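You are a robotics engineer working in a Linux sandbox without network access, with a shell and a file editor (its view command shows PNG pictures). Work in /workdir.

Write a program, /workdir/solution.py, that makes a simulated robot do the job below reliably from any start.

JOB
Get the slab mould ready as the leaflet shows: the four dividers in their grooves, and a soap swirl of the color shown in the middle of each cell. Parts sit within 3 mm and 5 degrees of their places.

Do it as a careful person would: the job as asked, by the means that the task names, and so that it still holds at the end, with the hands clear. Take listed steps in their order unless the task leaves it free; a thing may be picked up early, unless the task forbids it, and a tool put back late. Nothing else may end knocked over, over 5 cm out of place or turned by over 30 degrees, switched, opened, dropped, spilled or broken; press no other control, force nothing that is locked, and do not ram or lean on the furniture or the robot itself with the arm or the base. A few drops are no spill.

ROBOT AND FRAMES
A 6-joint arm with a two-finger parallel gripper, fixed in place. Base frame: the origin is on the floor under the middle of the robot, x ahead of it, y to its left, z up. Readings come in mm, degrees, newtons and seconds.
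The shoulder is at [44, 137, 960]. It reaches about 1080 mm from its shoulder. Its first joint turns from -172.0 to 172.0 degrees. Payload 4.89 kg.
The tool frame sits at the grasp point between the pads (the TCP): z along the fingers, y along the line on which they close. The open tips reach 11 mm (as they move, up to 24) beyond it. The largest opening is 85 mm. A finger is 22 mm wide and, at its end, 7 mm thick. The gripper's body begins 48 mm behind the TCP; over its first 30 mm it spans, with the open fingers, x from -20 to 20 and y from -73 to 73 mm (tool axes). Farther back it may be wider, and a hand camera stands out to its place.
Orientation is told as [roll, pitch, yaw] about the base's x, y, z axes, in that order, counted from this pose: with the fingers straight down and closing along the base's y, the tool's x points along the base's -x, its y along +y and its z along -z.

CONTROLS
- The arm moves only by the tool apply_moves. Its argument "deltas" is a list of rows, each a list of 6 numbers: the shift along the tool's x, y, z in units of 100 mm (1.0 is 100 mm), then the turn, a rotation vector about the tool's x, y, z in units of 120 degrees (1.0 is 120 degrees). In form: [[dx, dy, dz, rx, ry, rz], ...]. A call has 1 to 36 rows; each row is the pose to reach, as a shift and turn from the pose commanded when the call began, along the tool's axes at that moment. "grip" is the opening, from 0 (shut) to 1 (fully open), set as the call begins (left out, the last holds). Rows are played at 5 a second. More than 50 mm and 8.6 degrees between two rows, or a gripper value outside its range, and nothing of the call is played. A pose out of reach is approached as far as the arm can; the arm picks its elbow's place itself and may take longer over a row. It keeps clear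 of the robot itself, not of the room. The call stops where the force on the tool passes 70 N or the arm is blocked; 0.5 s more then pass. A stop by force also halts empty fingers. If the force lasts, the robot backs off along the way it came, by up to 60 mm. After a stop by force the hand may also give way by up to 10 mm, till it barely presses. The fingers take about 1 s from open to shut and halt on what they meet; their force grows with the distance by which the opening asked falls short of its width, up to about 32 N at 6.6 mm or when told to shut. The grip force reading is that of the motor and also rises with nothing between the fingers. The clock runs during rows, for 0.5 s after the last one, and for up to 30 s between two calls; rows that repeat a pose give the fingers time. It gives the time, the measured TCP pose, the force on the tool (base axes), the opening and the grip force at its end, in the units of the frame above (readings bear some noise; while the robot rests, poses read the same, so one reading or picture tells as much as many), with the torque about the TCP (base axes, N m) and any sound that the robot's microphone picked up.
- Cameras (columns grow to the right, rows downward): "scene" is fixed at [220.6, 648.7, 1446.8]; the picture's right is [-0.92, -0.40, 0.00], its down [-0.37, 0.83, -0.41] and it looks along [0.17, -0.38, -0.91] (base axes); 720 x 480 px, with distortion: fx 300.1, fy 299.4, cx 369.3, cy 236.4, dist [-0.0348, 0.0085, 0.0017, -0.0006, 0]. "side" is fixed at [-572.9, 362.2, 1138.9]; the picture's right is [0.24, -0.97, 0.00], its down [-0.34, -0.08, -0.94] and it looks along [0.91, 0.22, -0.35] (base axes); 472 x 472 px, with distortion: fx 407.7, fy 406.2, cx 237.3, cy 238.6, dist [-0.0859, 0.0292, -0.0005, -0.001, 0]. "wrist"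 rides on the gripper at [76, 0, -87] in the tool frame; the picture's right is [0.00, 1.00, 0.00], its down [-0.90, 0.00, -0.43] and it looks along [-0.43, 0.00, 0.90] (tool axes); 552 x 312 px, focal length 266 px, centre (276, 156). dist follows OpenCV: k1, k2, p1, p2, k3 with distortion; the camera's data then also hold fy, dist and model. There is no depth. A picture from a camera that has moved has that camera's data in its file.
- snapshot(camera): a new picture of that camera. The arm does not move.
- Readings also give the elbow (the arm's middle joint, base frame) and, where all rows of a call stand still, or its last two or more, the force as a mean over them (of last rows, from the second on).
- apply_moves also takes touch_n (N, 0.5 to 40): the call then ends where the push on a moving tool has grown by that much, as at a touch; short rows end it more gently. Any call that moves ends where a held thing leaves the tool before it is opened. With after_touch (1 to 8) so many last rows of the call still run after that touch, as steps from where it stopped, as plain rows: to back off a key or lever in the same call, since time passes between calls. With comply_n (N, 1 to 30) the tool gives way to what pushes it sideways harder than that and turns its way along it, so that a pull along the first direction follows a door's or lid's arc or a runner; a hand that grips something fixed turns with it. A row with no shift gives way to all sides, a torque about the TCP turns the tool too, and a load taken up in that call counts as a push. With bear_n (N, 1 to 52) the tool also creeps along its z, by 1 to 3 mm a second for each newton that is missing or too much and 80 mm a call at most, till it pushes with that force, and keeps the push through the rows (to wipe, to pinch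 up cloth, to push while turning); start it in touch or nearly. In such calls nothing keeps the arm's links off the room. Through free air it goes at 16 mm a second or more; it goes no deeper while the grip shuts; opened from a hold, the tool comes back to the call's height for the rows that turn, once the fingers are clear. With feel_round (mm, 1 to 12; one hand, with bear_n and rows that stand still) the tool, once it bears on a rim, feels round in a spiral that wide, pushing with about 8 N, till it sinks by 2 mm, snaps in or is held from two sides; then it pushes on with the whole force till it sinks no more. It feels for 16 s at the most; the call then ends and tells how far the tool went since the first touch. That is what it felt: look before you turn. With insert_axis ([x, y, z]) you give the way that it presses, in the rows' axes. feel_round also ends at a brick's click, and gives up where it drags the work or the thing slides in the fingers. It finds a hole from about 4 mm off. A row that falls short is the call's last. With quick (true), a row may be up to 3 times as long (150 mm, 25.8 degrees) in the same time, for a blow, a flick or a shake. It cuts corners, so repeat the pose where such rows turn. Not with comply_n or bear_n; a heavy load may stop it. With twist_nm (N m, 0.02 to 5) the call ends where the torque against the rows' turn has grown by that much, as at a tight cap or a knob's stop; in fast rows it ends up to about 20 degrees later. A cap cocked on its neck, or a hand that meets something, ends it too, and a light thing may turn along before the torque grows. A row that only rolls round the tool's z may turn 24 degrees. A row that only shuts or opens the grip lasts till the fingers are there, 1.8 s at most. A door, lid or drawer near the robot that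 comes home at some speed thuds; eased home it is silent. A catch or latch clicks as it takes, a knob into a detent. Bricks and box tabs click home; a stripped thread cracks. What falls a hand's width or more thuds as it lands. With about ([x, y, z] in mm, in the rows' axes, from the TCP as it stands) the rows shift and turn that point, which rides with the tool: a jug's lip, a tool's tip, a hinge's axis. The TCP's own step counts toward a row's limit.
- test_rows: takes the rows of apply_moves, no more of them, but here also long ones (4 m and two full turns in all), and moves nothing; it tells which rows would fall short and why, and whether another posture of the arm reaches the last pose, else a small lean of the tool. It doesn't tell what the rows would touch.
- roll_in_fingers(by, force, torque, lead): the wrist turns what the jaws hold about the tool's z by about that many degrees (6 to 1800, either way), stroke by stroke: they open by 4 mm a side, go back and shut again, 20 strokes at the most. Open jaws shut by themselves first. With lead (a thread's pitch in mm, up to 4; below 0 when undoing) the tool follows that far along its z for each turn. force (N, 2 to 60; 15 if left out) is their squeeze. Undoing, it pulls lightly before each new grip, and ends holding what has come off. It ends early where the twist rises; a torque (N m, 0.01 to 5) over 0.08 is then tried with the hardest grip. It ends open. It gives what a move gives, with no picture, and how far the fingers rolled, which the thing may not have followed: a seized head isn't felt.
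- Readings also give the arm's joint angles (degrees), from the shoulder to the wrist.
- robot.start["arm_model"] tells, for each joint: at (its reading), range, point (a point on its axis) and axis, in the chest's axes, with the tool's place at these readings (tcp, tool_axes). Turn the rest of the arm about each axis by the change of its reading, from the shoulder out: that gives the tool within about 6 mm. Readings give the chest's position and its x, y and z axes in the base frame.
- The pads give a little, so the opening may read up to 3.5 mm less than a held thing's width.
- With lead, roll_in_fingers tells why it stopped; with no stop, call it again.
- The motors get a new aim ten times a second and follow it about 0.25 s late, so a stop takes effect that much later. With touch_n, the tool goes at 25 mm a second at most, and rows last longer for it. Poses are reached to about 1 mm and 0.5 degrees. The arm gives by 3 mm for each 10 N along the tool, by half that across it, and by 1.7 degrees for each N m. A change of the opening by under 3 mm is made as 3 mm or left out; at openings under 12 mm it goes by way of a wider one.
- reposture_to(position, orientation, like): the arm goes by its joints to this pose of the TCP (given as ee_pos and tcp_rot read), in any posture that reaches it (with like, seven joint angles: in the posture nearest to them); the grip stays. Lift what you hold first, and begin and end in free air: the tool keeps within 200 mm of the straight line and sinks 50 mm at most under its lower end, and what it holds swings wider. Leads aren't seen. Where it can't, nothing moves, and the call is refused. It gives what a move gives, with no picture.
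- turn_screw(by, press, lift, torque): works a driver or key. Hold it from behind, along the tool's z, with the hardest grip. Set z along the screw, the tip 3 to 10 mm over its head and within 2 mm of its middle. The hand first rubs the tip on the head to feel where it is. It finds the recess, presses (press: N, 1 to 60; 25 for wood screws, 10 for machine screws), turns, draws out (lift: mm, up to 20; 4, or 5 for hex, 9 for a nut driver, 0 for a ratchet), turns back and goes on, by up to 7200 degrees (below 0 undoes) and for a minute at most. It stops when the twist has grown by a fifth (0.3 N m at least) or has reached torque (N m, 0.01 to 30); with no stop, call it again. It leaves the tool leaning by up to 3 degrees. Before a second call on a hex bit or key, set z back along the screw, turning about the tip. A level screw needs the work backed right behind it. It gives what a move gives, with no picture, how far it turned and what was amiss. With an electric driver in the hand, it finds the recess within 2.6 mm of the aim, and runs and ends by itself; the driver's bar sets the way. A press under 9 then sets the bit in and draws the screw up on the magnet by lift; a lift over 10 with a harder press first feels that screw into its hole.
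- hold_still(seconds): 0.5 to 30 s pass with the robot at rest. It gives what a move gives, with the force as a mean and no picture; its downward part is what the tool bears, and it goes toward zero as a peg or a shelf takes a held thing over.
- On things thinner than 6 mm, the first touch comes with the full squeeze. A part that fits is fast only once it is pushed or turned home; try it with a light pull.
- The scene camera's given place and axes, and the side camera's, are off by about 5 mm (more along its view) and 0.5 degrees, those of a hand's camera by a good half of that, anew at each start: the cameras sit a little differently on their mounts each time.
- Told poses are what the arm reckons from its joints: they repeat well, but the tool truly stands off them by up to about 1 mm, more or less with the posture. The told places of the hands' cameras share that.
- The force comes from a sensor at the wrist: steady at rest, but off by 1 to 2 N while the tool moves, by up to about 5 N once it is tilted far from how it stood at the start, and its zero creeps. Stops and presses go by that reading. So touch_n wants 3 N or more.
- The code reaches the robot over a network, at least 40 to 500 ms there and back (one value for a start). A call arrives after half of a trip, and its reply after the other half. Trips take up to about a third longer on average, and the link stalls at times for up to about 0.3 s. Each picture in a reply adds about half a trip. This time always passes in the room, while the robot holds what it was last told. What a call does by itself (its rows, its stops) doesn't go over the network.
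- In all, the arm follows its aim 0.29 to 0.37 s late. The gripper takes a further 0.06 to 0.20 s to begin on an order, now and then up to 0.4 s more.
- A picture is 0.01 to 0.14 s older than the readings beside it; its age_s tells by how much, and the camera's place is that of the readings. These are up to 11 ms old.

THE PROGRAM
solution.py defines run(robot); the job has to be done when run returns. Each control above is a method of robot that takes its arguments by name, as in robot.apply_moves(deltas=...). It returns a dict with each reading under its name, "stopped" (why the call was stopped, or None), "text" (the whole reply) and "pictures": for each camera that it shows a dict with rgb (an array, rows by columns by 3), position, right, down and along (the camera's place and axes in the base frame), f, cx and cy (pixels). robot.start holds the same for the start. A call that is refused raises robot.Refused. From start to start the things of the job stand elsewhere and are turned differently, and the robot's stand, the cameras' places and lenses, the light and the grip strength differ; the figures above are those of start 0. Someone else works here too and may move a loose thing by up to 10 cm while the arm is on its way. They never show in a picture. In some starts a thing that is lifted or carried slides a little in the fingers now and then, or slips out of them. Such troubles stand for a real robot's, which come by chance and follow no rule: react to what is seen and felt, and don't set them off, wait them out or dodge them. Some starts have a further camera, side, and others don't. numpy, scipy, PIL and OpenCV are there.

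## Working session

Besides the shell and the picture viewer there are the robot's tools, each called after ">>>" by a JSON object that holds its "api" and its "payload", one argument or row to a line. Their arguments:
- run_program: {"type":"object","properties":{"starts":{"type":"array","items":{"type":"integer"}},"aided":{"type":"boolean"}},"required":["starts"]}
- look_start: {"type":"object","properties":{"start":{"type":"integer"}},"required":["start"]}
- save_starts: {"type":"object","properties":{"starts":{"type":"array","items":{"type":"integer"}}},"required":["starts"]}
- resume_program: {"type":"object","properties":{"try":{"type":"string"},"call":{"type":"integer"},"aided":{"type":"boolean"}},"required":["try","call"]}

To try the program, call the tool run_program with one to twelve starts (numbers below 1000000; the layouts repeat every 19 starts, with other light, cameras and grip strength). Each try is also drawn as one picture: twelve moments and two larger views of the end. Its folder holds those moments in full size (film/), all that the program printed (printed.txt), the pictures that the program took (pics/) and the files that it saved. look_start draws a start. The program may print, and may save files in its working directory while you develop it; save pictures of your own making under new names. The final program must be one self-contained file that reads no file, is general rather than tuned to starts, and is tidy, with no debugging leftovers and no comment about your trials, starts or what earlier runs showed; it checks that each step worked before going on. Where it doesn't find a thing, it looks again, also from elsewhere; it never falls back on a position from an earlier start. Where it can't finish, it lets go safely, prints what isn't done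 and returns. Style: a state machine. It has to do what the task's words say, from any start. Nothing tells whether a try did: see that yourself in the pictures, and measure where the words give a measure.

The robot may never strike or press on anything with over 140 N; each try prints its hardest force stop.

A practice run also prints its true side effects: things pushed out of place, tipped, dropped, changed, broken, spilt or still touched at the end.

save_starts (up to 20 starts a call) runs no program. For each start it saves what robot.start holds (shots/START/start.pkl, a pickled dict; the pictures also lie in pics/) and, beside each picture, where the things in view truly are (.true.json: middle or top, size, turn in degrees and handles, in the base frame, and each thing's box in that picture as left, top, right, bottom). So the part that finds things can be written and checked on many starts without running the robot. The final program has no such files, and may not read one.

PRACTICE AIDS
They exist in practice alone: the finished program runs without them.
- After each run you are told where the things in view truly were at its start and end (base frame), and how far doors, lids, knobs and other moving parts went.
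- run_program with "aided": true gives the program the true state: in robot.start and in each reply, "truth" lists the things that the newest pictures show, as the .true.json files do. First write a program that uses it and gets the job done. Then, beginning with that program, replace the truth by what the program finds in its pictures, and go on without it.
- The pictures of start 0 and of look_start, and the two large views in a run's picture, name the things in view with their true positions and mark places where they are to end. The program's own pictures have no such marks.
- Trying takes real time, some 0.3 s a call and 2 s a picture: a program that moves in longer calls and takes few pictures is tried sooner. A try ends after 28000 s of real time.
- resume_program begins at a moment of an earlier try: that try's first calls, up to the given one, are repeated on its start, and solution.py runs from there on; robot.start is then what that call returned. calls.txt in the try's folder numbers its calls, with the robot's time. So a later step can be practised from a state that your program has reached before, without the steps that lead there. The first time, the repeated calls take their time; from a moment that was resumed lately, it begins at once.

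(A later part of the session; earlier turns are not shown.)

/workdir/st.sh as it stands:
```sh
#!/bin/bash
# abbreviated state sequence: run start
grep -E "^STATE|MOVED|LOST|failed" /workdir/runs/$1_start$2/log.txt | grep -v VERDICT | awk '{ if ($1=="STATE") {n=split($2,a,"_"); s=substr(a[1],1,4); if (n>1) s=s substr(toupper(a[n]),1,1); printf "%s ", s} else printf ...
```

>>> {"api": "run_program", "payload": {
  "starts": [30,37,38,39,40,41,42,43,44,45,46,47],
  "aided": true
}}

```text
start 30: the program ran to its end; ended at 689 s after 305 calls; force stops 0; side effects: none; picture: runs/033_start30/film.png
truly, at the start (base frame, mm): slab mould middle [296.0, 682.0, 758.0], turned -83.0 degrees; long divider middle [9.0, 680.0, 766.0], turned 75.0 degrees; short divider middle [-88.0, 706.0, 766.0], turned 75.0 degrees; long divider middle [57.0, 668.0, 766.0], turned 75.0 degrees; short divider middle [-39.0, 693.0, 766.0], turned 75.0 degrees; red soap swirl middle [480.0, 572.0, 757.0], turned -99.0 degrees; yellow soap swirl middle [466.0, 638.0, 757.0], turned 121.0 degrees; green soap swirl middle [501.0, 721.0, 757.0], turned -5.0 degrees; yellow soap swirl middle [559.0, 628.0, 757.0], turned 42.0 degrees; green soap swirl middle [573.0, 709.0, 757.0], turned 89.0 degrees; red soap swirl middle [545.0, 555.0, 757.0], turned 136.0 degrees; green soap swirl middle [634.0, 699.0, 757.0], turned -177.0 degrees; red soap swirl middle [612.0, 545.0, 757.0], turned -130.0 degrees; yellow soap swirl middle [628.0, 623.0, 757.0], turned -83.0 degrees; swirl board middle [558.0, 632.0, 743.0], turned -9.0 degrees
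truly, at the end (base frame, mm): slab mould middle [297.0, 682.0, 758.0], turned -83.0 degrees; long divider middle [267.0, 679.0, 771.0], turned 97.0 degrees; short divider middle [-88.0, 706.0, 766.0], turned 75.0 degrees; long divider middle [327.0, 686.0, 771.0], turned 97.0 degrees; short divider middle [284.0, 799.0, 797.0], turned 7.0 degrees; red soap swirl middle [480.0, 572.0, 757.0], turned -99.0 degrees; yellow soap swirl middle [466.0, 638.0, 757.0], turned 121.0 degrees; green soap swirl middle [501.0, 721.0, 757.0], turned -5.0 degrees; yellow soap swirl middle [559.0, 628.0, 757.0], turned 42.0 degrees; green soap swirl middle [573.0, 709.0, 757.0], turned 89.0 degrees; red soap swirl middle [545.0, 555.0, 757.0], turned 136.0 degrees; green soap swirl middle [634.0, 699.0, 757.0], turned -177.0 degrees; red soap swirl middle [612.0, 545.0, 757.0], turned -130.0 degrees; yellow soap swirl middle [628.0, 623.0, 757.0], turned -83.0 degrees; slab mould leaflet middle [342.0, 1001.0, 873.0], turned 3.0 degrees; divider board middle [-15.0, 687.0, 749.0], turned -15.0 degrees
Not finished, as taking a divider anew failed 12 times. Still to be put in: 2 dividers, and swirls ['red', 'yellow', 'green', 'yellow', 'green', 'red', 'green', 'red', 'yellow'].

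start 37: the program ran to its end; ended at 829 s after 393 calls; force stops 0; side effects: none; picture: runs/033_start37/film.png
truly, at the start (base frame, mm): slab mould middle [523.0, 290.0, 758.0], turned -53.0 degrees; long divider middle [288.0, 409.0, 766.0], turned 44.0 degrees; short divider middle [219.0, 481.0, 766.0], turned 44.0 degrees; long divider middle [323.0, 373.0, 766.0], turned 44.0 degrees; short divider middle [254.0, 445.0, 766.0], turned 44.0 degrees; red soap swirl middle [620.0, 86.0, 757.0], turned -147.0 degrees; yellow soap swirl middle [675.0, 126.0, 757.0], turned -100.0 degrees; green soap swirl middle [711.0, 207.0, 755.0], turned 36.0 degrees; yellow soap swirl middle [715.0, 65.0, 757.0], turned -6.0 degrees; green soap swirl middle [784.0, 110.0, 757.0], turned 41.0 degrees; red soap swirl middle [652.0, 26.0, 757.0], turned 88.0 degrees; green soap swirl middle [818.0, 57.0, 757.0], turned 135.0 degrees; red soap swirl middle [734.0, -59.0, 755.0], turned -21.0 degrees; yellow soap swirl middle [757.0, 11.0, 757.0], turned -131.0 degrees; divider board middle [271.0, 427.0, 749.0], turned -46.0 degrees; slab mould leaflet middle [823.0, 542.0, 873.0], turned -40.0 degrees
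truly, at the end (base frame, mm): slab mould middle [523.0, 290.0, 758.0], turned -53.0 degrees; long divider middle [499.0, 272.0, 771.0], turned 127.0 degrees; short divider middle [501.0, 319.0, 771.0], turned 37.0 degrees; long divider middle [547.0, 307.0, 771.0], turned -53.0 degrees; short divider middle [546.0, 260.0, 771.0], turned 37.0 degrees; red soap swirl middle [527.0, 384.0, 762.0], turned -103.0 degrees; yellow soap swirl middle [478.0, 348.0, 762.0], turned -62.0 degrees; green soap swirl middle [430.0, 312.0, 762.0], turned 132.0 degrees; yellow soap swirl middle [570.0, 325.0, 762.0], turned 35.0 degrees; green soap swirl middle [522.0, 289.0, 762.0], turned 78.0 degrees; red soap swirl middle [475.0, 253.0, 762.0], turned 137.0 degrees; green soap swirl middle [614.0, 265.0, 762.0], turned 173.0 degrees; red soap swirl middle [566.0, 229.0, 762.0], turned 70.0 degrees; yellow soap swirl middle [519.0, 194.0, 762.0], turned -85.0 degrees; divider board middle [270.0, 428.0, 749.0], turned -46.0 degrees; swirl board middle [717.0, 69.0, 743.0], turned -57.0 degrees
  FORCESTOP stopped in row 4: the held thing left the tool; the commande 38.5 [334.7, 347.0, 853.9] [0.5, -0.2, 0.4] {}
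  FORCESTOP stopped in row 4: the held thing left the tool; the commande 59.4 [339.6, 346.6, 854.5] [0.3, 0.1, 0.6] {}
  FORCESTOP stopped in row 15: the held thing left the tool; the command 169.7 [475.9, 303.0, 861.6] [-0.5, -0.1, -0.1] {}
XLOST VERDICT dividers [1.1 0.  0. ] swirls [2.5 0.  0. ]
The mould is ready: four dividers and nine swirls are in place.

start 38: the program ran to its end; ended at 575 s after 272 calls; force stops 0; side effects: none; picture: runs/033_start38/film.png
truly, at the start (base frame, mm): slab mould middle [265.0, 642.0, 758.0], turned 13.0 degrees; long divider middle [-4.0, 547.0, 766.0], turned 80.0 degrees; short divider middle [-102.0, 565.0, 766.0], turned 80.0 degrees; long divider middle [46.0, 538.0, 766.0], turned 80.0 degrees; short divider middle [-53.0, 556.0, 766.0], turned 80.0 degrees; red soap swirl middle [501.0, 591.0, 757.0], turned -115.0 degrees; yellow soap swirl middle [512.0, 652.0, 757.0], turned -41.0 degrees; green soap swirl middle [562.0, 728.0, 757.0], turned -21.0 degrees; yellow soap swirl middle [593.0, 623.0, 757.0], turned 26.0 degrees; green soap swirl middle [627.0, 697.0, 757.0], turned 73.0 degrees; red soap swirl middle [560.0, 556.0, 757.0], turned 120.0 degrees; green soap swirl middle [684.0, 671.0, 757.0], turned 167.0 degrees; red soap swirl middle [621.0, 529.0, 757.0], turned -146.0 degrees; yellow soap swirl middle [657.0, 600.0, 757.0], turned -99.0 degrees; divider board middle [-28.0, 551.0, 749.0], turned -10.0 degrees
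truly, at the end (base frame, mm): slab mould middle [264.0, 642.0, 758.0], turned 13.0 degrees; long divider middle [272.0, 612.0, 771.0], turned 13.0 degrees; short divider middle [229.0, 633.0, 771.0], turned 103.0 degrees; long divider middle [258.0, 671.0, 771.0], turned 13.0 degrees; short divider middle [301.0, 650.0, 771.0], turned 103.0 degrees; red soap swirl middle [179.0, 682.0, 762.0], turned -56.0 degrees; yellow soap swirl middle [193.0, 624.0, 762.0], turned 15.0 degrees; green soap swirl middle [206.0, 565.0, 762.0], turned 40.0 degrees; yellow soap swirl middle [252.0, 699.0, 762.0], turned 90.0 degrees; green soap swirl middle [264.0, 642.0, 762.0], turned 137.0 degrees; red soap swirl middle [278.0, 582.0, 762.0], turned -175.0 degrees; green soap swirl middle [323.0, 716.0, 762.0], turned -127.0 degrees; red soap swirl middle [336.0, 658.0, 762.0], turned -78.0 degrees; yellow soap swirl middle [350.0, 600.0, 762.0], turned -32.0 degrees; slab mould leaflet middle [270.0, 951.0, 873.0], turned -9.0 degrees; divider board middle [-28.0, 551.0, 749.0], turned -10.0 degrees
XLOST VERDICT dividers [1.5 0.  0. ] swirls [2.1 0.  0. ]
The mould is ready: four dividers and nine swirls are in place.

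start 39: the program ran to its end; ended at 713 s after 314 calls; force stops 0; side effects: none; picture: runs/033_start39/film.png
truly, at the start (base frame, mm): slab mould middle [360.0, 686.0, 758.0], turned -163.0 degrees; long divider middle [78.0, 643.0, 766.0], turned 84.0 degrees; short divider middle [-22.0, 654.0, 766.0], turned 84.0 degrees; long divider middle [127.0, 637.0, 766.0], turned 84.0 degrees; short divider middle [28.0, 648.0, 766.0], turned 84.0 degrees; red soap swirl middle [594.0, 593.0, 757.0], turned -109.0 degrees; yellow soap swirl middle [613.0, 657.0, 757.0], turned -62.0 degrees; green soap swirl middle [598.0, 724.0, 757.0], turned 54.0 degrees; yellow soap swirl middle [682.0, 633.0, 757.0], turned 32.0 degrees; green soap swirl middle [710.0, 710.0, 757.0], turned 79.0 degrees; red soap swirl middle [655.0, 563.0, 757.0], turned 126.0 degrees; green soap swirl middle [769.0, 688.0, 757.0], turned 173.0 degrees; red soap swirl middle [719.0, 542.0, 757.0], turned -140.0 degrees; yellow soap swirl middle [748.0, 615.0, 757.0], turned -93.0 degrees
truly, at the end (base frame, mm): slab mould middle [359.0, 685.0, 758.0], turned -163.0 degrees; long divider middle [369.0, 657.0, 771.0], turned 17.0 degrees; short divider middle [325.0, 675.0, 771.0], turned 107.0 degrees; long divider middle [352.0, 714.0, 771.0], turned 17.0 degrees; short divider middle [395.0, 696.0, 771.0], turned 107.0 degrees; red soap swirl middle [272.0, 721.0, 762.0], turned -46.0 degrees; yellow soap swirl middle [289.0, 663.0, 762.0], turned 4.0 degrees; green soap swirl middle [306.0, 606.0, 762.0], turned 114.0 degrees; yellow soap swirl middle [342.0, 742.0, 762.0], turned 94.0 degrees; green soap swirl middle [360.0, 685.0, 762.0], turned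 145.0 degrees; red soap swirl middle [377.0, 628.0, 762.0], turned -161.0 degrees; green soap swirl middle [413.0, 764.0, 762.0], turned -120.0 degrees; red soap swirl middle [431.0, 705.0, 762.0], turned -64.0 degrees; yellow soap swirl middle [448.0, 648.0, 762.0], turned -40.0 degrees; divider board middle [53.0, 645.0, 749.0], turned -6.0 degrees; slab mould leaflet middle [457.0, 1021.0, 873.0], turned -17.0 degrees
XLOST VERDICT dividers [1.8 0.  0. ] swirls [2. 0. 0.]
The mould is ready: four dividers and nine swirls are in place.

start 40: the program ran to its end; ended at 690 s after 300 calls; force stops 0; side effects: none; picture: runs/033_start40/film.png
truly, at the start (base frame, mm): slab mould middle [367.0, 693.0, 758.0], turned 0.0 degrees; long divider middle [85.0, 590.0, 766.0], turned 82.0 degrees; short divider middle [-14.0, 604.0, 766.0], turned 82.0 degrees; long divider middle [135.0, 583.0, 766.0], turned 82.0 degrees; short divider middle [36.0, 597.0, 766.0], turned 82.0 degrees; red soap swirl middle [562.0, 581.0, 757.0], turned 78.0 degrees; yellow soap swirl middle [571.0, 635.0, 757.0], turned -42.0 degrees; green soap swirl middle [570.0, 718.0, 757.0], turned 5.0 degrees; yellow soap swirl middle [643.0, 637.0, 757.0], turned 52.0 degrees; green soap swirl middle [642.0, 719.0, 757.0], turned 99.0 degrees; red soap swirl middle [642.0, 562.0, 757.0], turned 146.0 degrees; green soap swirl middle [728.0, 714.0, 757.0], turned -136.0 degrees; red soap swirl middle [710.0, 564.0, 757.0], turned -120.0 degrees; yellow soap swirl middle [733.0, 640.0, 757.0], turned -81.0 degrees; divider board middle [61.0, 593.0, 749.0], turned -8.0 degrees
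truly, at the end (base frame, mm): slab mould middle [366.0, 692.0, 758.0], turned 1.0 degrees; long divider middle [366.0, 662.0, 771.0], turned 0.0 degrees; short divider middle [329.0, 692.0, 771.0], turned 90.0 degrees; long divider middle [366.0, 722.0, 771.0], turned 0.0 degrees; short divider middle [403.0, 692.0, 771.0], turned 91.0 degrees; red soap swirl middle [291.0, 751.0, 762.0], turned 135.0 degrees; yellow soap swirl middle [292.0, 692.0, 762.0], turned 4.0 degrees; green soap swirl middle [292.0, 631.0, 762.0], turned 52.0 degrees; yellow soap swirl middle [365.0, 752.0, 762.0], turned 116.0 degrees; green soap swirl middle [366.0, 692.0, 762.0], turned 148.0 degrees; red soap swirl middle [366.0, 632.0, 762.0], turned -156.0 degrees; green soap swirl middle [439.0, 753.0, 762.0], turned -82.0 degrees; red soap swirl middle [440.0, 694.0, 762.0], turned -59.0 degrees; yellow soap swirl middle [440.0, 633.0, 762.0], turned -72.0 degrees; swirl board middle [641.0, 640.0, 743.0], turned 1.0 degrees; divider board middle [61.0, 593.0, 749.0], turned -8.0 degrees
  FORCESTOP stopped in row 7: the held thing left the tool; the commande 400.0 [507.0, 693.9, 831.7] [0.1, -1.5, 0.7] {}
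XLOST VERDICT dividers [0.6 0.  0. ] swirls [1.3 0.  0. ]
The mould is ready: four dividers and nine swirls are in place.

start 41: the program ran to its end; ended at 633 s after 316 calls; force stops 0; side effects: none; picture: runs/033_start41/film.png
truly, at the start (base frame, mm): slab mould middle [269.0, 629.0, 758.0], turned -81.0 degrees; long divider middle [-20.0, 649.0, 766.0], turned 99.0 degrees; short divider middle [-119.0, 634.0, 766.0], turned 99.0 degrees; long divider middle [29.0, 657.0, 766.0], turned 99.0 degrees; short divider middle [-69.0, 641.0, 766.0], turned 99.0 degrees; red soap swirl middle [537.0, 580.0, 757.0], turned -93.0 degrees; yellow soap swirl middle [538.0, 647.0, 757.0], turned -46.0 degrees; green soap swirl middle [545.0, 729.0, 757.0], turned 1.0 degrees; yellow soap swirl middle [611.0, 643.0, 757.0], turned 48.0 degrees; green soap swirl middle [617.0, 725.0, 757.0], turned 95.0 degrees; red soap swirl middle [604.0, 569.0, 757.0], turned 142.0 degrees; green soap swirl middle [679.0, 720.0, 757.0], turned -171.0 degrees; red soap swirl middle [671.0, 566.0, 757.0], turned -124.0 degrees; yellow soap swirl middle [680.0, 644.0, 757.0], turned -77.0 degrees
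truly, at the end (base frame, mm): slab mould middle [269.0, 629.0, 758.0], turned -81.0 degrees; long divider middle [239.0, 624.0, 771.0], turned 99.0 degrees; short divider middle [274.0, 593.0, 771.0], turned 9.0 degrees; long divider middle [298.0, 634.0, 771.0], turned 99.0 degrees; short divider middle [263.0, 666.0, 771.0], turned 9.0 degrees; red soap swirl middle [208.0, 620.0, 762.0], turned -127.0 degrees; yellow soap swirl middle [222.0, 546.0, 762.0], turned -79.0 degrees; green soap swirl middle [197.0, 693.0, 762.0], turned -39.0 degrees; yellow soap swirl middle [256.0, 703.0, 762.0], turned 18.0 degrees; green soap swirl middle [268.0, 629.0, 762.0], turned 55.0 degrees; red soap swirl middle [281.0, 556.0, 762.0], turned 117.0 degrees; green soap swirl middle [338.0, 566.0, 762.0], turned 152.0 degrees; red soap swirl middle [315.0, 712.0, 762.0], turned -154.0 degrees; yellow soap swirl middle [328.0, 639.0, 762.0], turned -141.0 degrees; divider board middle [-45.0, 645.0, 749.0], turned 9.0 degrees; slab mould leaflet middle [268.0, 1032.0, 873.0], turned -5.0 degrees
XLOST VERDICT dividers [1. 0. 0.] swirls [2. 0. 0.]
The mould is ready: four dividers and nine swirls are in place.

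start 42: the program ran to its end; ended at 588 s after 277 calls; force stops 0; side effects: none; picture: runs/033_start42/film.png
truly, at the start (base frame, mm): slab mould middle [360.0, 646.0, 758.0], turned -82.0 degrees; long divider middle [48.0, 572.0, 766.0], turned 84.0 degrees; short divider middle [-52.0, 582.0, 766.0], turned 84.0 degrees; long divider middle [97.0, 567.0, 766.0], turned 84.0 degrees; short divider middle [-2.0, 577.0, 766.0], turned 84.0 degrees; red soap swirl middle [564.0, 546.0, 757.0], turned -82.0 degrees; yellow soap swirl middle [553.0, 612.0, 757.0], turned -35.0 degrees; green soap swirl middle [543.0, 694.0, 757.0], turned 12.0 degrees; yellow soap swirl middle [625.0, 622.0, 757.0], turned 59.0 degrees; green soap swirl middle [615.0, 703.0, 757.0], turned 106.0 degrees; red soap swirl middle [632.0, 548.0, 757.0], turned 153.0 degrees; green soap swirl middle [730.0, 704.0, 755.0], turned 116.0 degrees; red soap swirl middle [699.0, 558.0, 757.0], turned -113.0 degrees; yellow soap swirl middle [702.0, 614.0, 757.0], turned -14.0 degrees; divider board middle [23.0, 574.0, 749.0], turned -6.0 degrees
truly, at the end (base frame, mm): slab mould middle [360.0, 646.0, 758.0], turned -82.0 degrees; long divider middle [331.0, 641.0, 771.0], turned 98.0 degrees; short divider middle [366.0, 609.0, 771.0], turned 8.0 degrees; long divider middle [390.0, 650.0, 771.0], turned 98.0 degrees; short divider middle [355.0, 683.0, 771.0], turned 8.0 degrees; red soap swirl middle [302.0, 637.0, 762.0], turned -108.0 degrees; yellow soap swirl middle [311.0, 564.0, 762.0], turned -72.0 degrees; green soap swirl middle [290.0, 710.0, 762.0], turned -28.0 degrees; yellow soap swirl middle [350.0, 719.0, 762.0], turned 26.0 degrees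; green soap swirl middle [360.0, 645.0, 762.0], turned 71.0 degrees; red soap swirl middle [371.0, 573.0, 762.0], turned 122.0 degrees; green soap swirl middle [431.0, 581.0, 762.0], turned 113.0 degrees; red soap swirl middle [408.0, 727.0, 762.0], turned -136.0 degrees; yellow soap swirl middle [419.0, 654.0, 762.0], turned -42.0 degrees; swirl board middle [622.0, 625.0, 743.0], turned 8.0 degrees; slab mould leaflet middle [463.0, 995.0, 873.0], turned -5.0 degrees
XLOST VERDICT dividers [1.1 0.  0. ] swirls [1.6 0.  0. ]
The mould is ready: four dividers and nine swirls are in place.

start 43: the program ran to its end; ended at 628 s after 295 calls; force stops 0; side effects: none; picture: runs/033_start43/film.png
truly, at the start (base frame, mm): slab mould middle [615.0, 338.0, 758.0], turned -129.0 degrees; long divider middle [416.0, 517.0, 766.0], turned 37.0 degrees; short divider middle [357.0, 597.0, 766.0], turned 37.0 degrees; long divider middle [446.0, 476.0, 766.0], turned 37.0 degrees; short divider middle [387.0, 557.0, 766.0], turned 37.0 degrees; red soap swirl middle [761.0, 118.0, 757.0], turned -170.0 degrees; yellow soap swirl middle [791.0, 165.0, 757.0], turned -79.0 degrees; green soap swirl middle [818.0, 242.0, 757.0], turned 16.0 degrees; yellow soap swirl middle [850.0, 122.0, 757.0], turned 15.0 degrees; green soap swirl middle [899.0, 188.0, 757.0], turned 62.0 degrees; red soap swirl middle [816.0, 69.0, 757.0], turned -130.0 degrees; green soap swirl middle [980.0, 100.0, 755.0], turned 101.0 degrees; red soap swirl middle [918.0, 21.0, 755.0], turned 137.0 degrees; yellow soap swirl middle [909.0, 86.0, 757.0], turned -110.0 degrees; swirl board middle [851.0, 126.0, 743.0], turned -36.0 degrees
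truly, at the end (base frame, mm): slab mould middle [615.0, 338.0, 758.0], turned -129.0 degrees; long divider middle [591.0, 357.0, 771.0], turned 51.0 degrees; short divider middle [592.0, 309.0, 771.0], turned -39.0 degrees; long divider middle [638.0, 319.0, 771.0], turned 51.0 degrees; short divider middle [638.0, 367.0, 771.0], turned -39.0 degrees; red soap swirl middle [568.0, 376.0, 762.0], turned 147.0 degrees; yellow soap swirl middle [522.0, 319.0, 762.0], turned -125.0 degrees; green soap swirl middle [614.0, 434.0, 762.0], turned -27.0 degrees; yellow soap swirl middle [661.0, 396.0, 762.0], turned -24.0 degrees; green soap swirl middle [614.0, 338.0, 762.0], turned 15.0 degrees; red soap swirl middle [569.0, 281.0, 762.0], turned -159.0 degrees; green soap swirl middle [614.0, 244.0, 762.0], turned 100.0 degrees; red soap swirl middle [707.0, 359.0, 762.0], turned 133.0 degrees; yellow soap swirl middle [661.0, 301.0, 762.0], turned -151.0 degrees; divider board middle [402.0, 537.0, 749.0], turned -53.0 degrees; slab mould leaflet middle [957.0, 452.0, 873.0], turned -40.0 degrees
XLOST VERDICT dividers [0.7 0.  0. ] swirls [1.7 0.  0. ]
The mould is ready: four dividers and nine swirls are in place.

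start 44: the program ran to its end; ended at 593 s after 273 calls; force stops 0; side effects: none; picture: runs/033_start44/film.png
truly, at the start (base frame, mm): slab mould middle [261.0, 585.0, 758.0], turned 175.0 degrees; long divider middle [1.0, 533.0, 766.0], turned 99.0 degrees; short divider middle [-98.0, 518.0, 766.0], turned 99.0 degrees; long divider middle [50.0, 541.0, 766.0], turned 99.0 degrees; short divider middle [-48.0, 526.0, 766.0], turned 99.0 degrees; red soap swirl middle [459.0, 481.0, 757.0], turned -6.0 degrees; yellow soap swirl middle [491.0, 528.0, 757.0], turned -57.0 degrees; green soap swirl middle [464.0, 614.0, 755.0], turned -18.0 degrees; yellow soap swirl middle [562.0, 511.0, 757.0], turned 37.0 degrees; green soap swirl middle [582.0, 590.0, 757.0], turned 84.0 degrees; red soap swirl middle [530.0, 437.0, 757.0], turned -24.0 degrees; green soap swirl middle [679.0, 551.0, 757.0], turned 17.0 degrees; red soap swirl middle [661.0, 435.0, 755.0], turned 39.0 degrees; yellow soap swirl middle [629.0, 500.0, 757.0], turned -88.0 degrees; divider board middle [-24.0, 530.0, 749.0], turned 9.0 degrees
truly, at the end (base frame, mm): slab mould middle [261.0, 584.0, 758.0], turned 175.0 degrees; long divider middle [259.0, 554.0, 771.0], turned -5.0 degrees; short divider middle [225.0, 587.0, 771.0], turned 85.0 degrees; long divider middle [264.0, 614.0, 771.0], turned -5.0 degrees; short divider middle [299.0, 581.0, 771.0], turned 85.0 degrees; red soap swirl middle [192.0, 650.0, 762.0], turned 46.0 degrees; yellow soap swirl middle [188.0, 590.0, 762.0], turned -11.0 degrees; green soap swirl middle [183.0, 530.0, 762.0], turned 81.0 degrees; yellow soap swirl middle [266.0, 643.0, 762.0], turned 89.0 degrees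; green soap swirl middle [261.0, 584.0, 762.0], turned 128.0 degrees; red soap swirl middle [257.0, 524.0, 762.0], turned 31.0 degrees; green soap swirl middle [340.0, 638.0, 762.0], turned 65.0 degrees; red soap swirl middle [335.0, 578.0, 762.0], turned 135.0 degrees; yellow soap swirl middle [330.0, 518.0, 762.0], turned -29.0 degrees; divider board middle [-24.0, 530.0, 749.0], turned 9.0 degrees; swirl board middle [561.0, 515.0, 743.0], turned -14.0 degrees
XLOST VERDICT dividers [1.2 0.  0. ] swirls [1.3 0.  0. ]
The mould is ready: four dividers and nine swirls are in place.

start 45: the program ran to its end; ended at 680 s after 314 calls; force stops 0; side effects: none; picture: runs/033_start45/film.png
truly, at the start (base frame, mm): slab mould middle [655.0, 322.0, 758.0], turned -150.0 degrees; long divider middle [427.0, 527.0, 766.0], turned 63.0 degrees; short divider middle [337.0, 572.0, 766.0], turned 63.0 degrees; long divider middle [472.0, 505.0, 766.0], turned 63.0 degrees; short divider middle [382.0, 550.0, 766.0], turned 63.0 degrees; red soap swirl middle [723.0, 96.0, 757.0], turned -142.0 degrees; yellow soap swirl middle [774.0, 140.0, 757.0], turned -95.0 degrees; green soap swirl middle [820.0, 203.0, 757.0], turned -53.0 degrees; yellow soap swirl middle [819.0, 82.0, 757.0], turned -1.0 degrees; green soap swirl middle [884.0, 131.0, 757.0], turned 46.0 degrees; red soap swirl middle [758.0, 39.0, 757.0], turned 93.0 degrees; green soap swirl middle [922.0, 82.0, 757.0], turned 140.0 degrees; red soap swirl middle [800.0, -14.0, 757.0], turned -173.0 degrees; yellow soap swirl middle [865.0, 31.0, 757.0], turned -126.0 degrees; swirl board middle [821.0, 86.0, 743.0], turned -52.0 degrees
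truly, at the end (base frame, mm): slab mould middle [654.0, 322.0, 758.0], turned -150.0 degrees; long divider middle [669.0, 295.0, 771.0], turned 30.0 degrees; short divider middle [623.0, 303.0, 771.0], turned -60.0 degrees; long divider middle [639.0, 347.0, 771.0], turned 30.0 degrees; short divider middle [687.0, 339.0, 771.0], turned -60.0 degrees; red soap swirl middle [624.0, 375.0, 762.0], turned 159.0 degrees; yellow soap swirl middle [560.0, 338.0, 762.0], turned -155.0 degrees; green soap swirl middle [689.0, 411.0, 762.0], turned -115.0 degrees; yellow soap swirl middle [718.0, 359.0, 762.0], turned -61.0 degrees; green soap swirl middle [654.0, 322.0, 762.0], turned -17.0 degrees; red soap swirl middle [589.0, 286.0, 762.0], turned 38.0 degrees; green soap swirl middle [620.0, 234.0, 762.0], turned 87.0 degrees; red soap swirl middle [748.0, 306.0, 762.0], turned 132.0 degrees; yellow soap swirl middle [684.0, 271.0, 762.0], turned -176.0 degrees; slab mould leaflet middle [869.0, 576.0, 873.0], turned -60.0 degrees; swirl board middle [821.0, 86.0, 743.0], turned -52.0 degrees
XLOST VERDICT dividers [1.8 0.  0. ] swirls [1.4 0.  0. ]
The mould is ready: four dividers and nine swirls are in place.

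start 46: the program ran to its end; ended at 595 s after 264 calls; force stops 0; side effects: none; picture: runs/033_start46/film.png
truly, at the start (base frame, mm): slab mould middle [341.0, 633.0, 758.0], turned -179.0 degrees; long divider middle [42.0, 580.0, 766.0], turned 81.0 degrees; short divider middle [-57.0, 596.0, 766.0], turned 81.0 degrees; long divider middle [92.0, 572.0, 766.0], turned 81.0 degrees; short divider middle [-7.0, 588.0, 766.0], turned 81.0 degrees; red soap swirl middle [582.0, 489.0, 757.0], turned -86.0 degrees; yellow soap swirl middle [574.0, 556.0, 757.0], turned -39.0 degrees; green soap swirl middle [532.0, 632.0, 757.0], turned 77.0 degrees; yellow soap swirl middle [647.0, 561.0, 757.0], turned 55.0 degrees; green soap swirl middle [642.0, 643.0, 757.0], turned 102.0 degrees; red soap swirl middle [650.0, 487.0, 757.0], turned 149.0 degrees; green soap swirl middle [704.0, 647.0, 757.0], turned -164.0 degrees; red soap swirl middle [717.0, 492.0, 757.0], turned -117.0 degrees; yellow soap swirl middle [715.0, 571.0, 757.0], turned -70.0 degrees
truly, at the end (base frame, mm): slab mould middle [341.0, 633.0, 758.0], turned -179.0 degrees; long divider middle [342.0, 603.0, 771.0], turned 1.0 degrees; short divider middle [304.0, 633.0, 771.0], turned 91.0 degrees; long divider middle [341.0, 663.0, 771.0], turned 1.0 degrees; short divider middle [378.0, 634.0, 771.0], turned 91.0 degrees; red soap swirl middle [267.0, 692.0, 762.0], turned -31.0 degrees; yellow soap swirl middle [267.0, 632.0, 762.0], turned 17.0 degrees; green soap swirl middle [268.0, 573.0, 762.0], turned 126.0 degrees; yellow soap swirl middle [340.0, 694.0, 762.0], turned 114.0 degrees; green soap swirl middle [341.0, 633.0, 762.0], turned 150.0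 degrees; red soap swirl middle [342.0, 573.0, 762.0], turned -149.0 degrees; green soap swirl middle [414.0, 694.0, 762.0], turned -106.0 degrees; red soap swirl middle [415.0, 634.0, 762.0], turned -52.0 degrees; yellow soap swirl middle [416.0, 574.0, 762.0], turned -14.0 degrees; slab mould leaflet middle [324.0, 946.0, 873.0], turned 17.0 degrees; swirl board middle [645.0, 565.0, 743.0], turned 4.0 degrees
XLOST VERDICT dividers [0.6 0.  0. ] swirls [1.3 0.  0. ]
The mould is ready: four dividers and nine swirls are in place.

start 47: the program ran to its end; ended at 683 s after 322 calls; force stops 0; side effects: none; picture: runs/033_start47/film.png
truly, at the start (base frame, mm): slab mould middle [304.0, 583.0, 758.0], turned 3.0 degrees; long divider middle [33.0, 520.0, 766.0], turned 98.0 degrees; short divider middle [-66.0, 506.0, 766.0], turned 98.0 degrees; long divider middle [82.0, 527.0, 766.0], turned 98.0 degrees; short divider middle [-17.0, 513.0, 766.0], turned 98.0 degrees; red soap swirl middle [590.0, 454.0, 757.0], turned -75.0 degrees; yellow soap swirl middle [570.0, 518.0, 757.0], turned -28.0 degrees; green soap swirl middle [549.0, 598.0, 757.0], turned 19.0 degrees; yellow soap swirl middle [640.0, 538.0, 757.0], turned 66.0 degrees; green soap swirl middle [619.0, 617.0, 757.0], turned 113.0 degrees; red soap swirl middle [657.0, 465.0, 757.0], turned 160.0 degrees; green soap swirl middle [700.0, 633.0, 757.0], turned 84.0 degrees; red soap swirl middle [737.0, 495.0, 757.0], turned -160.0 degrees; yellow soap swirl middle [705.0, 561.0, 757.0], turned -59.0 degrees; swirl board middle [637.0, 541.0, 743.0], turned 15.0 degrees
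truly, at the end (base frame, mm): slab mould middle [303.0, 583.0, 758.0], turned 3.0 degrees; long divider middle [304.0, 552.0, 771.0], turned 3.0 degrees; short divider middle [266.0, 581.0, 771.0], turned 93.0 degrees; long divider middle [302.0, 612.0, 771.0], turned 3.0 degrees; short divider middle [340.0, 584.0, 771.0], turned 93.0 degrees; red soap swirl middle [227.0, 638.0, 762.0], turned -16.0 degrees; yellow soap swirl middle [230.0, 579.0, 762.0], turned 29.0 degrees; green soap swirl middle [233.0, 518.0, 762.0], turned 71.0 degrees; yellow soap swirl middle [300.0, 641.0, 762.0], turned 120.0 degrees; green soap swirl middle [374.0, 645.0, 762.0], turned -166.0 degrees; red soap swirl middle [307.0, 523.0, 762.0], turned -132.0 degrees; green soap swirl middle [304.0, 582.0, 762.0], turned 140.0 degrees; red soap swirl middle [377.0, 586.0, 762.0], turned -92.0 degrees; yellow soap swirl middle [380.0, 525.0, 762.0], turned 4.0 degrees; divider board middle [8.0, 517.0, 749.0], turned 8.0 degrees; slab mould leaflet middle [463.0, 877.0, 873.0], turned -4.0 degrees
  FORCESTOP stopped in row 9: the held thing left the tool; the commande 470.0 [459.4, 608.1, 831.6] [-0.2, -0.9, -0.3] {}
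XLOST VERDICT dividers [1.2 0.  0. ] swirls [2. 0. 0.]
The mould is ready: four dividers and nine swirls are in place.
```

```bash
cd /workdir && ls && wc -l src/*.py && ./st.sh 033 30 && cat runs/033_start30/log.txt | head -150
```

```text
base.py
build.sh
col.py
dev.py
dl.sh
ed.py
exp1.py
fit1.py
fit2.py
meas.py
mo.py
mont.py
mont2.py
pics
runs
shots
sl.sh
solution.py
src
st.sh
start0
sw1.py
t1.py
t2.py
t3.py
t_acc.py
t_coarse.py
t_coarse2.py
t_in.py
t_m.py
t_m2.py
t_ov.py
t_ref.py
t_rg.py
t_sc.py
t_seat.py
t_show.py
t_stray.py
t_sw.py
t_v.py
t_v2.py
tr.py
v
x_drop.py
x_lay.py
x_prof.py
x_sc.py
x_sw.py
x_two.py
    83 src/a_head.py
   159 src/b_view.py
   117 src/c_mould.py
   118 src/d_divider.py
   191 src/d_stray.py
   219 src/e_swirl.py
   108 src/f_arm.py
   118 src/f_grips.py
   944 src/g_job.py
    37 src/z_dbg.py
  2094 total
surv caliC insp D D fetcD carrD lineD seatD regrD lineD seatD regrD lineD seatD regrD lineD seatD regrD lineD seatD regrD <MOULD> lineD seatD regrD lineD seatD regrD lineD seatD regrD lineD seatD regrD lineD seatD regrD lineD seatD regrD lineD seatD regrD lineD seatD regrD 
STATE survey 0.0
STATE calibrate_camera 5.2
  calibrated [-0.44  2.89  5.04 -0.31  0.32  0.17] [295.63 681.32 777.   -82.98] 0.14 [0.97 0.98 1.06]
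  from_end 73.17140245364186
STATE inspect 23.5
STATE fetch_divider 29.8
  divider [ 62.3 676.5 786.   75. ] [ 57.26 666.21 786.    75.34]
  astride [ 57.26 666.21 786.    75.34] [ 57.21 666.94 786.    75.31]
STATE carry_divider 49.7
  carried [-40.29   0.     5.1 ] [-39.99   0.06   5.1 ] [(array([-40.8,   0.1,  25.2]), 0)]
STATE line_up_divider 52.8
  error [-0.23  0.52] -0.12 [1. 0. 0.] 0.0 [-40.29   0.05   5.1 ] []
  error [ 0.53 -0.72] -0.11 [-1.  0.  0.] 0.0 [-40.29   0.05   5.1 ] []
  error [-0.24  0.56] -0.13 [1. 0. 0.] 0.0 [-40.29   0.07   5.1 ] []
  error [ 0.56 -0.68] -0.12 [-1.  0.  0.] 0.0 [-40.29   0.06   5.1 ] []
STATE seat_divider 66.6
  seat depth -0.0 [ 0.3 -0.1  0.2] 4.1
STATE inspect 80.9
STATE fetch_divider 84.8
  divider [ 12.  688.9 786.   75.4] [  8.87 679.35 786.    75.32]
  astride [  8.87 679.35 786.    75.32] [  8.79 679.85 786.    75.33]
STATE carry_divider 104.6
  carried [-39.56   0.     5.2 ] [-39.16   0.06   5.2 ] [(array([-40. ,   0.9,  25. ]), 0)]
STATE line_up_divider 107.4
  error [ 0.07 -0.05] -0.14 [0. 0. 0.] 0.0 [-39.56   0.05   5.2 ] [(array([-40. ,   0.4,  25.2]), 0)]
STATE seat_divider 112.2
  seat depth 0.2 [-0.2  0.4  1.2] 4.1
STATE inspect 127.3
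STATE fetch_divider 131.1
  divider [-39.1 700.4 786.   75.5] [-39.68 691.89 786.    75.27]
  astride [-39.68 691.89 786.    75.27] [-39.55 692.16 786.    75.31]
STATE carry_divider 150.7
  carried [-18.28   0.     4.9 ] [-18.38   0.01   4.9 ] [(array([-18.4,  -0.4,  24.9]), 0)]
STATE line_up_divider 154.0
  error [-0.58 -1.62] 0.07 [0. 2. 0.] 0.0 [-18.28  -0.23   4.9 ] [(array([-18.8,  -0. ,  25. ]), 0)]
  error [-0.93  0.88] -0.01 [ 1. -1.  0.] 0.0 [-18.28  -0.15   4.9 ] [(array([-19.5,  -0.4,  24.9]), 0)]
  error [-0.09 -0.43] 0.04 [0. 0. 0.] 0.0 [-18.28  -0.22   4.9 ] [(array([-19.6,  -0.3,  24.9]), 0)]
STATE seat_divider 163.2
  seat depth 19.1 [-0.5  0.5  0.1] 4.1
STATE regrip_divider 175.5
  stood [-0.  -0.  -0.3]
  astride [280.64 799.01 817.18   7.02] [280.89 799.14 817.18   7.05]
STATE line_up_divider 197.2
  error [-0.65 -0.39] 0.27 [1. 0. 0.] 0.5 [-18.61  -0.24   4.39] [(array([-19.3,   0.1,  24.8]), 0)]
  error [ 0.38 -0.47] -0.25 [0. 1. 0.] -0.5 [-18.61  -0.21   4.39] [(array([-19.4,  -0.4,  24.7]), 0)]
  error [0.64 0.39] 0.19 [0. 0. 0.] 0.0 [-18.61  -0.2    4.39] [(array([-19. ,  -0.1,  24.6]), 0)]
STATE seat_divider 205.9
  seat depth 19.6 [-0.5  0.5  0.5] 4.1
STATE regrip_divider 218.1
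  stood [-0.   0.   0.2]
  astride [280.84 798.58 817.05   6.99] [280.83 797.71 817.05   6.59]
STATE line_up_divider 239.7
  error [-0.97 -0.26] 0.17 [1. 0. 0.] 0.0 [-18.6   -0.21   4.41] [(array([-19.1,  -0.4,  23.8]), 0)]
  error [ 0.04 -0.52] 0.23 [0. 1. 0.] 0.0 [-18.6   -0.22   4.41] [(array([-19.2,  -0.2,  23.9]), 0)]
  error [0.24 0.52] 0.17 [ 0. -1.  0.] 0.0 [-18.6   -0.22   4.41] [(array([-19.3,  -0.2,  23.9]), 0)]
  error [ 1.   -0.66] 0.18 [-1.  1.  0.] 0.0 [-18.6   -0.21   4.41] [(array([-19.4,  -0.1,  24.9]), 0)]
STATE seat_divider 253.1
  seat depth 19.7 [-0.5 -0.1  0.1] 4.1
STATE regrip_divider 264.7
  stood [-0.   0.  -0.4]
  astride [281.1  799.01 817.46   6.97] [281.41 798.87 817.46   7.15]
STATE line_up_divider 286.4
  error [-0.43  0.14] -0.01 [0. 0. 0.] 0.0 [-18.67  -0.2    4.91] [(array([-20. ,   0.3,  24.7]), 0)]
STATE seat_divider 290.6
  seat depth 19.3 [0.2 0.3 0.5] 4.1
STATE regrip_divider 302.8
  stood [0.  0.  0.3]
  astride [281.   798.95 817.07   6.96] [281.44 798.67 817.07   7.14]
STATE line_up_divider 324.3
  error [-0.67 -0.73] 0.53 [1. 1. 0.] 0.5 [-18.72  -0.2    5.19] [(array([-19.1,   0.3,  25.6]), 0)]
  error [0.58 0.23] -0.02 [0. 0. 0.] 0.0 [-18.72  -0.2    5.19] [(array([-18.9,   0.3,  25.5]), 0)]
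STATE seat_divider 330.8
  seat depth 18.8 [-0.3  0.3  0.4] 4.1
STATE regrip_divider 343.1
  MOULD MOVED [295.27 681.24 777.43 -83.07] [296.16 681.78 777.73 -83.15]
  stood [ 0.   0.  -0.7]
  astride [282.03 799.43 817.73   6.85] [282.25 799.16 817.73   6.85]
STATE line_up_divider 367.1
  error [-0.32 -0.51] 0.24 [0. 1. 0.] 0.0 [-18.55  -0.21   4.54] [(array([-20.2,  -0.4,  25.4]), 0)]
  error [-0.32 -0.51] 0.25 [0. 1. 0.] 0.0 [-18.55  -0.22   4.54] [(array([-20.1,  -0.4,  25.5]), 0)]
  error [-0.03  0.47] 0.24 [0. 0. 0.] 0.0 [-18.55  -0.23   4.54] [(array([-19.9,  -0.3,  25.4]), 0)]
STATE seat_divider 375.8
  seat depth 19.6 [0.  0.8 0. ] 4.1
STATE regrip_divider 388.1
  stood [ 0.  -0.   0.2]
  astride [281.62 799.17 817.15   6.92] [282.18 798.28 817.15   6.61]
STATE line_up_divider 409.4
  error [ 0.43 -0.12] 0.17 [0. 0. 0.] 0.0 [-18.78  -0.23   4.62] [(array([-19.4,   0.1,  25. ]), 0)]
STATE seat_divider 413.6
  seat depth 19.5 [0.  0.3 0.3] 4.1
STATE regrip_divider 425.8
  stood [-0.   0.   0.2]
  astride [281.91 799.33 817.22   6.86] [282.51 798.41 817.22   6.17]
STATE line_up_divider 447.6
  error [-0.82 -0.33] 0.24 [1. 0. 0.] 0.0 [-18.18  -0.23   4.71] [(array([-19.3,   0.3,  24.4]), 0)]
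  error [ 0.17 -0.56] 0.2 [0. 1. 0.] 0.0 [-18.18  -0.25   4.71] [(array([-19.4,   0.3,  25.5]), 0)]
  error [0.46 0.4 ] 0.28 [-1. -1.  0.] 0.5 [-18.18  -0.24   4.71] [(array([-19.3,   0.4,  25. ]), 0)]
  error [-0.13 -0.22] -0.28 [0. 0. 0.] -0.5 [-18.18  -0.21   4.71] [(array([-19.5,   0.1,  25. ]), 1)]
STATE seat_divider 460.9
  seat depth 19.4 [0.2 1.1 0.2] 4.1
STATE regrip_divider 472.4
  stood [-0.   0.  -0.1]
  astride [281.96 799.09 817.14   6.89] [282.24 799.4  817.14   6.91]
STATE line_up_divider 494.1
  error [-0.91 -0.53] 0.18 [1. 1. 0.] 0.0 [-18.46  -0.23   4.29] [(array([-19.5,  -0.3,  25. ]), 0)]
  error [0.5  0.43] 0.11 [0. 0. 0.] 0.0 [-18.46  -0.21   4.29] [(array([-20. ,   0.3,  25. ]), 0)]
STATE seat_divider 500.6
  seat depth 20.0 [0.2 0.4 0.5] 4.1
STATE regrip_divider 512.9
  stood [-0.  0.  0.]
  astride [281.84 799.44 817.16   6.84] [282.36 799.29 817.16   7.02]
STATE line_up_divider 534.5
  error [ 0.32 -0.23] 0.48 [0. 0. 0.] 0.5 [-18.84  -0.2    5.27] [(array([-19.3,   0. ,  25. ]), 0)]
  error [ 0.32 -0.05] -0.05 [0. 0. 0.] 0.0 [-18.84  -0.19   5.27] [(array([-19.3,  -0.1,  24.9]), 0)]
STATE seat_divider 540.9
  seat depth 18.7 [0.  0.3 0.5] 4.1
STATE regrip_divider 553.2
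  stood [-0.  0.  0.]
  astride [282.29 799.39 817.1    6.81] [282.81 798.3  817.1    5.97]
STATE line_up_divider 574.9
  error [-0.27 -0.34] 0.33 [0. 0. 0.] 0.5 [-18.69  -0.21   4.93] [(array([-19.7,   0.5,  24.9]), 0)]
  error [-0.15 -0.13] -0.59 [0. 0. 0.] -0.5 [-18.69  -0.22   4.93] [(array([-19.7,   0.2,  24.9]), 0)]
  error [-0.18 -0.29] -0.13 [0. 0. 0.] 0.0 [-18.69  -0.21   4.93] [(array([-19.7,   0.3,  24.7]), 0)]
STATE seat_divider 583.6
  seat depth 19.1 [0.3 0.7 0.6] 4.1
STATE regrip_divider 595.9
  stood [-0.  -0.   0.3]
  astride [282.36 799.5  817.1    6.78] [282.36 799.66 817.1    7.08]
STATE line_up_divider 617.5
  error [0.   0.01] 0.04 [0. 0. 0.] 0.0 [-18.82  -0.19   5.16] [(array([-19.6,   0.1,  25.3]), 0)]
STATE seat_divider 621.7
  seat depth 19.0 [-0.2  0.8  0.5] 4.1
STATE regrip_divider 634.1
  stood [-0.   0.   0.3]
  astride [282.72 799.27 817.04   6.81] [282.96 799.01 817.04   6.97]
STATE line_up_divider 655.7
  error [-0.17 -0.85] 0.07 [0. 1. 0.] 0.0 [-18.26  -0.18   4.06] [(array([-19.1,  -0. ,  23.6]), 0)]
  error [0.14 0.06] 0.06 [0. 0. 0.] 0.0 [-18.26  -0.25   4.06] [(array([-19. ,  -0.2,  23.6]), 0)]
STATE seat_divider 662.2
  seat depth 19.8 [0.6 0.2 0.2] 4.1
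STATE regrip_divider 674.4
```

```bash
cd /workdir && cat src/d_divider.py
```

```text
# ---------------------------------------------------------------- dividers

GRIP_OVER_TOP = 5.0             # from a held divider's top up to the TCP
SIGHTING = 6.0                  # how much nearer to its end the open fingers are while they sight it


def grip_from_end(view):
    """How far from its end a divider can be held with that end still in the hand's picture."""
    camera = view.to_tool(view.origin)
    ray = view.axes @ (0.0, -view.middle[1] / view.focal[1], 1.0) @ view.tool[1]
    return min(camera[0] + ray[0] / ray[2] * (GRIP_OVER_TOP - camera[2]) - 5.5, 79.0)


def find_dividers(view, kind, centre, reach):
    """Rough poses (middle of the top edge) of the dividers of a kind that stand on a board."""
    image, places = view.plan(at_height(centre, BOARD + TALL / 2), reach, 1.0)
    warmth = tints(cv2.GaussianBlur(image, (0, 0), 0.7))[0]
    blue = (warmth < -0.25).astype(np.uint8)
    if kind == "long":
        mask = blue
    else:
        wood = (warmth > 0.27).astype(np.uint8)
        mask = cv2.morphologyEx(wood, cv2.MORPH_CLOSE, disc(16))
        mask &= (warmth <= 0.27) & (cv2.dilate(blue, disc(20)) == 0)
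    count, labels = cv2.connectedComponents(cv2.dilate(mask, disc(1)))
    found = []
    for label in range(1, count):
        points = places[(labels == label) & (mask > 0)]
        if len(points) < 300:
            continue
        (x, y), sizes, yaw = cv2.minAreaRect(points[:, :2].astype(np.float32))
        yaw += 90 * (sizes[1] > sizes[0])
        if 0.8 < max(sizes) / LENGTH[kind] < 1.3 and min(sizes) < 32:
            found.append(np.array([x, y, BOARD + TALL, wrap(yaw, 180)]))
    return found


def side_edges(view, pose, stations, reach):
    """The two long edges of a divider's top, found as a pair at stations along it."""
    rows = []
    for side in (-1, 1):
        points = np.c_[stations, np.full(len(stations), side * THICK / 2), np.zeros(len(stations))]
        steps, profiles, uv, across = edge_profiles(
            view, placed(pose, points), heading(pose[3]), side * heading(pose[3] + 90), reach)
        rows.append((points, np.linalg.norm(slope(profiles), axis=2), uv, across))
    pair, _ = peaks(steps, np.sqrt(rows[0][1][:, ::-1] * rows[1][1]))
    edges = []
    for side, (points, strength, uv, across) in zip((-1, 1), rows):
        offset, height = peaks(steps, strength * (np.abs(steps - side * pair[:, None]) < 1.6))
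        good = (height > 6.0) & (np.abs(offset - side * pair) < 1.1)
        edges.append((points[good], (uv + offset[:, None] * across)[good], across[good]))
    return Edges(*(np.concatenate(fields) for fields in zip(*edges)))


def fit_top_line(view, pose, stations, reach):
    """Shifts and turns pose so that its top edge lies on the one seen, or gives None."""
    def moved(x):
        return np.r_[pose[:3] + x[0] * heading(pose[3] + 90), pose[3] + x[1]]

    for reach in (reach, 2):
        edges = side_edges(view, pose, stations, reach)
        if len(edges.points) < 28:
            return None
        pose = moved(least_squares(lambda x: misfit(view, moved(x[:2]), edges) - x[2], np.zeros(3),
                                   loss="cauchy", f_scale=reach / 8).x)
    return pose if np.median(np.abs(misfit(view, pose, edges))) < 1.2 else None


def fit_near_end(view, kind, pose, reach):
    """Slides pose along its length to where its end by the camera gives way to wood, or None."""
    shifts = np.arange(-reach - 3.0, reach + 8.0, 0.1)
    strip = np.mean([view.colours(placed(pose, np.c_[
        shifts - LENGTH[kind] / 2, np.full(len(shifts), y), np.zeros(len(shifts))]))
        for y in (-0.8, 0.0, 0.8)], 0)
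    warmth = tints(strip)[0]
    fall = np.nan_to_num(gaussian_filter1d(strip[:, 2] - strip[:, 0], 3, order=1))
    ends = [k for k in range(30, len(shifts) - 80)
            if (warmth[k - 15:k - 8] > 0.3).all() and (warmth[k + 8:k + 80] < 0.25).all()]
    if not ends:
        return None
    shift = shifts[max(ends, key=lambda k: fall[k])]
    camera = local(pose, view.origin)
    # From beyond the end, the outline is that of the divider's foot.
    shift += max(shift - LENGTH[kind] / 2 - camera[0], 0.0) * TALL / camera[2]
    return np.r_[pose[:3] + shift * heading(pose[3]), pose[3]]


def fit_divider(view, kind, guess):
    """The exact pose of a standing divider, seen from above one of its ends, or None."""
    half = LENGTH[kind] / 2
    pose = fit_top_line(view, guess, np.arange(8 - half, half - 30, 1.5), 7)
    return None if pose is None else fit_near_end(view, kind, pose, 30.0)


def fit_held_divider(view, kind, middle):
    """The pose of the divider in the fingers, whose top has its middle near this tool place."""
    guess = np.r_[view.from_tool(middle), bearing(-view.tool[1][:, 0])]
    return fit_top_line(view, guess, np.arange(8.0, 62.0, 1.2) - LENGTH[kind] / 2, 5)


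def is_seated(view, slot, mould):
    """Whether a slot has its divider: a long one shows blue, a short one hides the long ones."""
    def blueness(points):
        return -tints(view.colours(placed(mould, points)))[0]

    u, v, top = slot.place
    camera = local(mould, view.origin)
    if slot.kind == "long":
        stations = [cell * PITCH[0] + t for cell in (-1, 0, 1) for t in (-26, -22, -18, 18, 22, 26)]
        on, beyond = (blueness([(t, v + out * np.sign(v - camera[1]), top) for t in stations])
                      for out in (0.0, 5.0))
        return np.mean(on > beyond + 0.18) > 0.7
    face = -np.sign(camera[1]) * (PITCH[1] - THICK) / 2
    on, beside = (blueness([(u + out * np.sign(camera[0] - u), face, z)
                            for z in np.arange(top - 32.0, top - 23.0, 1.0)]).mean()
                  for out in (0.0, 11.0))
    return beside > 0.1 and on < 0.6 * beside
```

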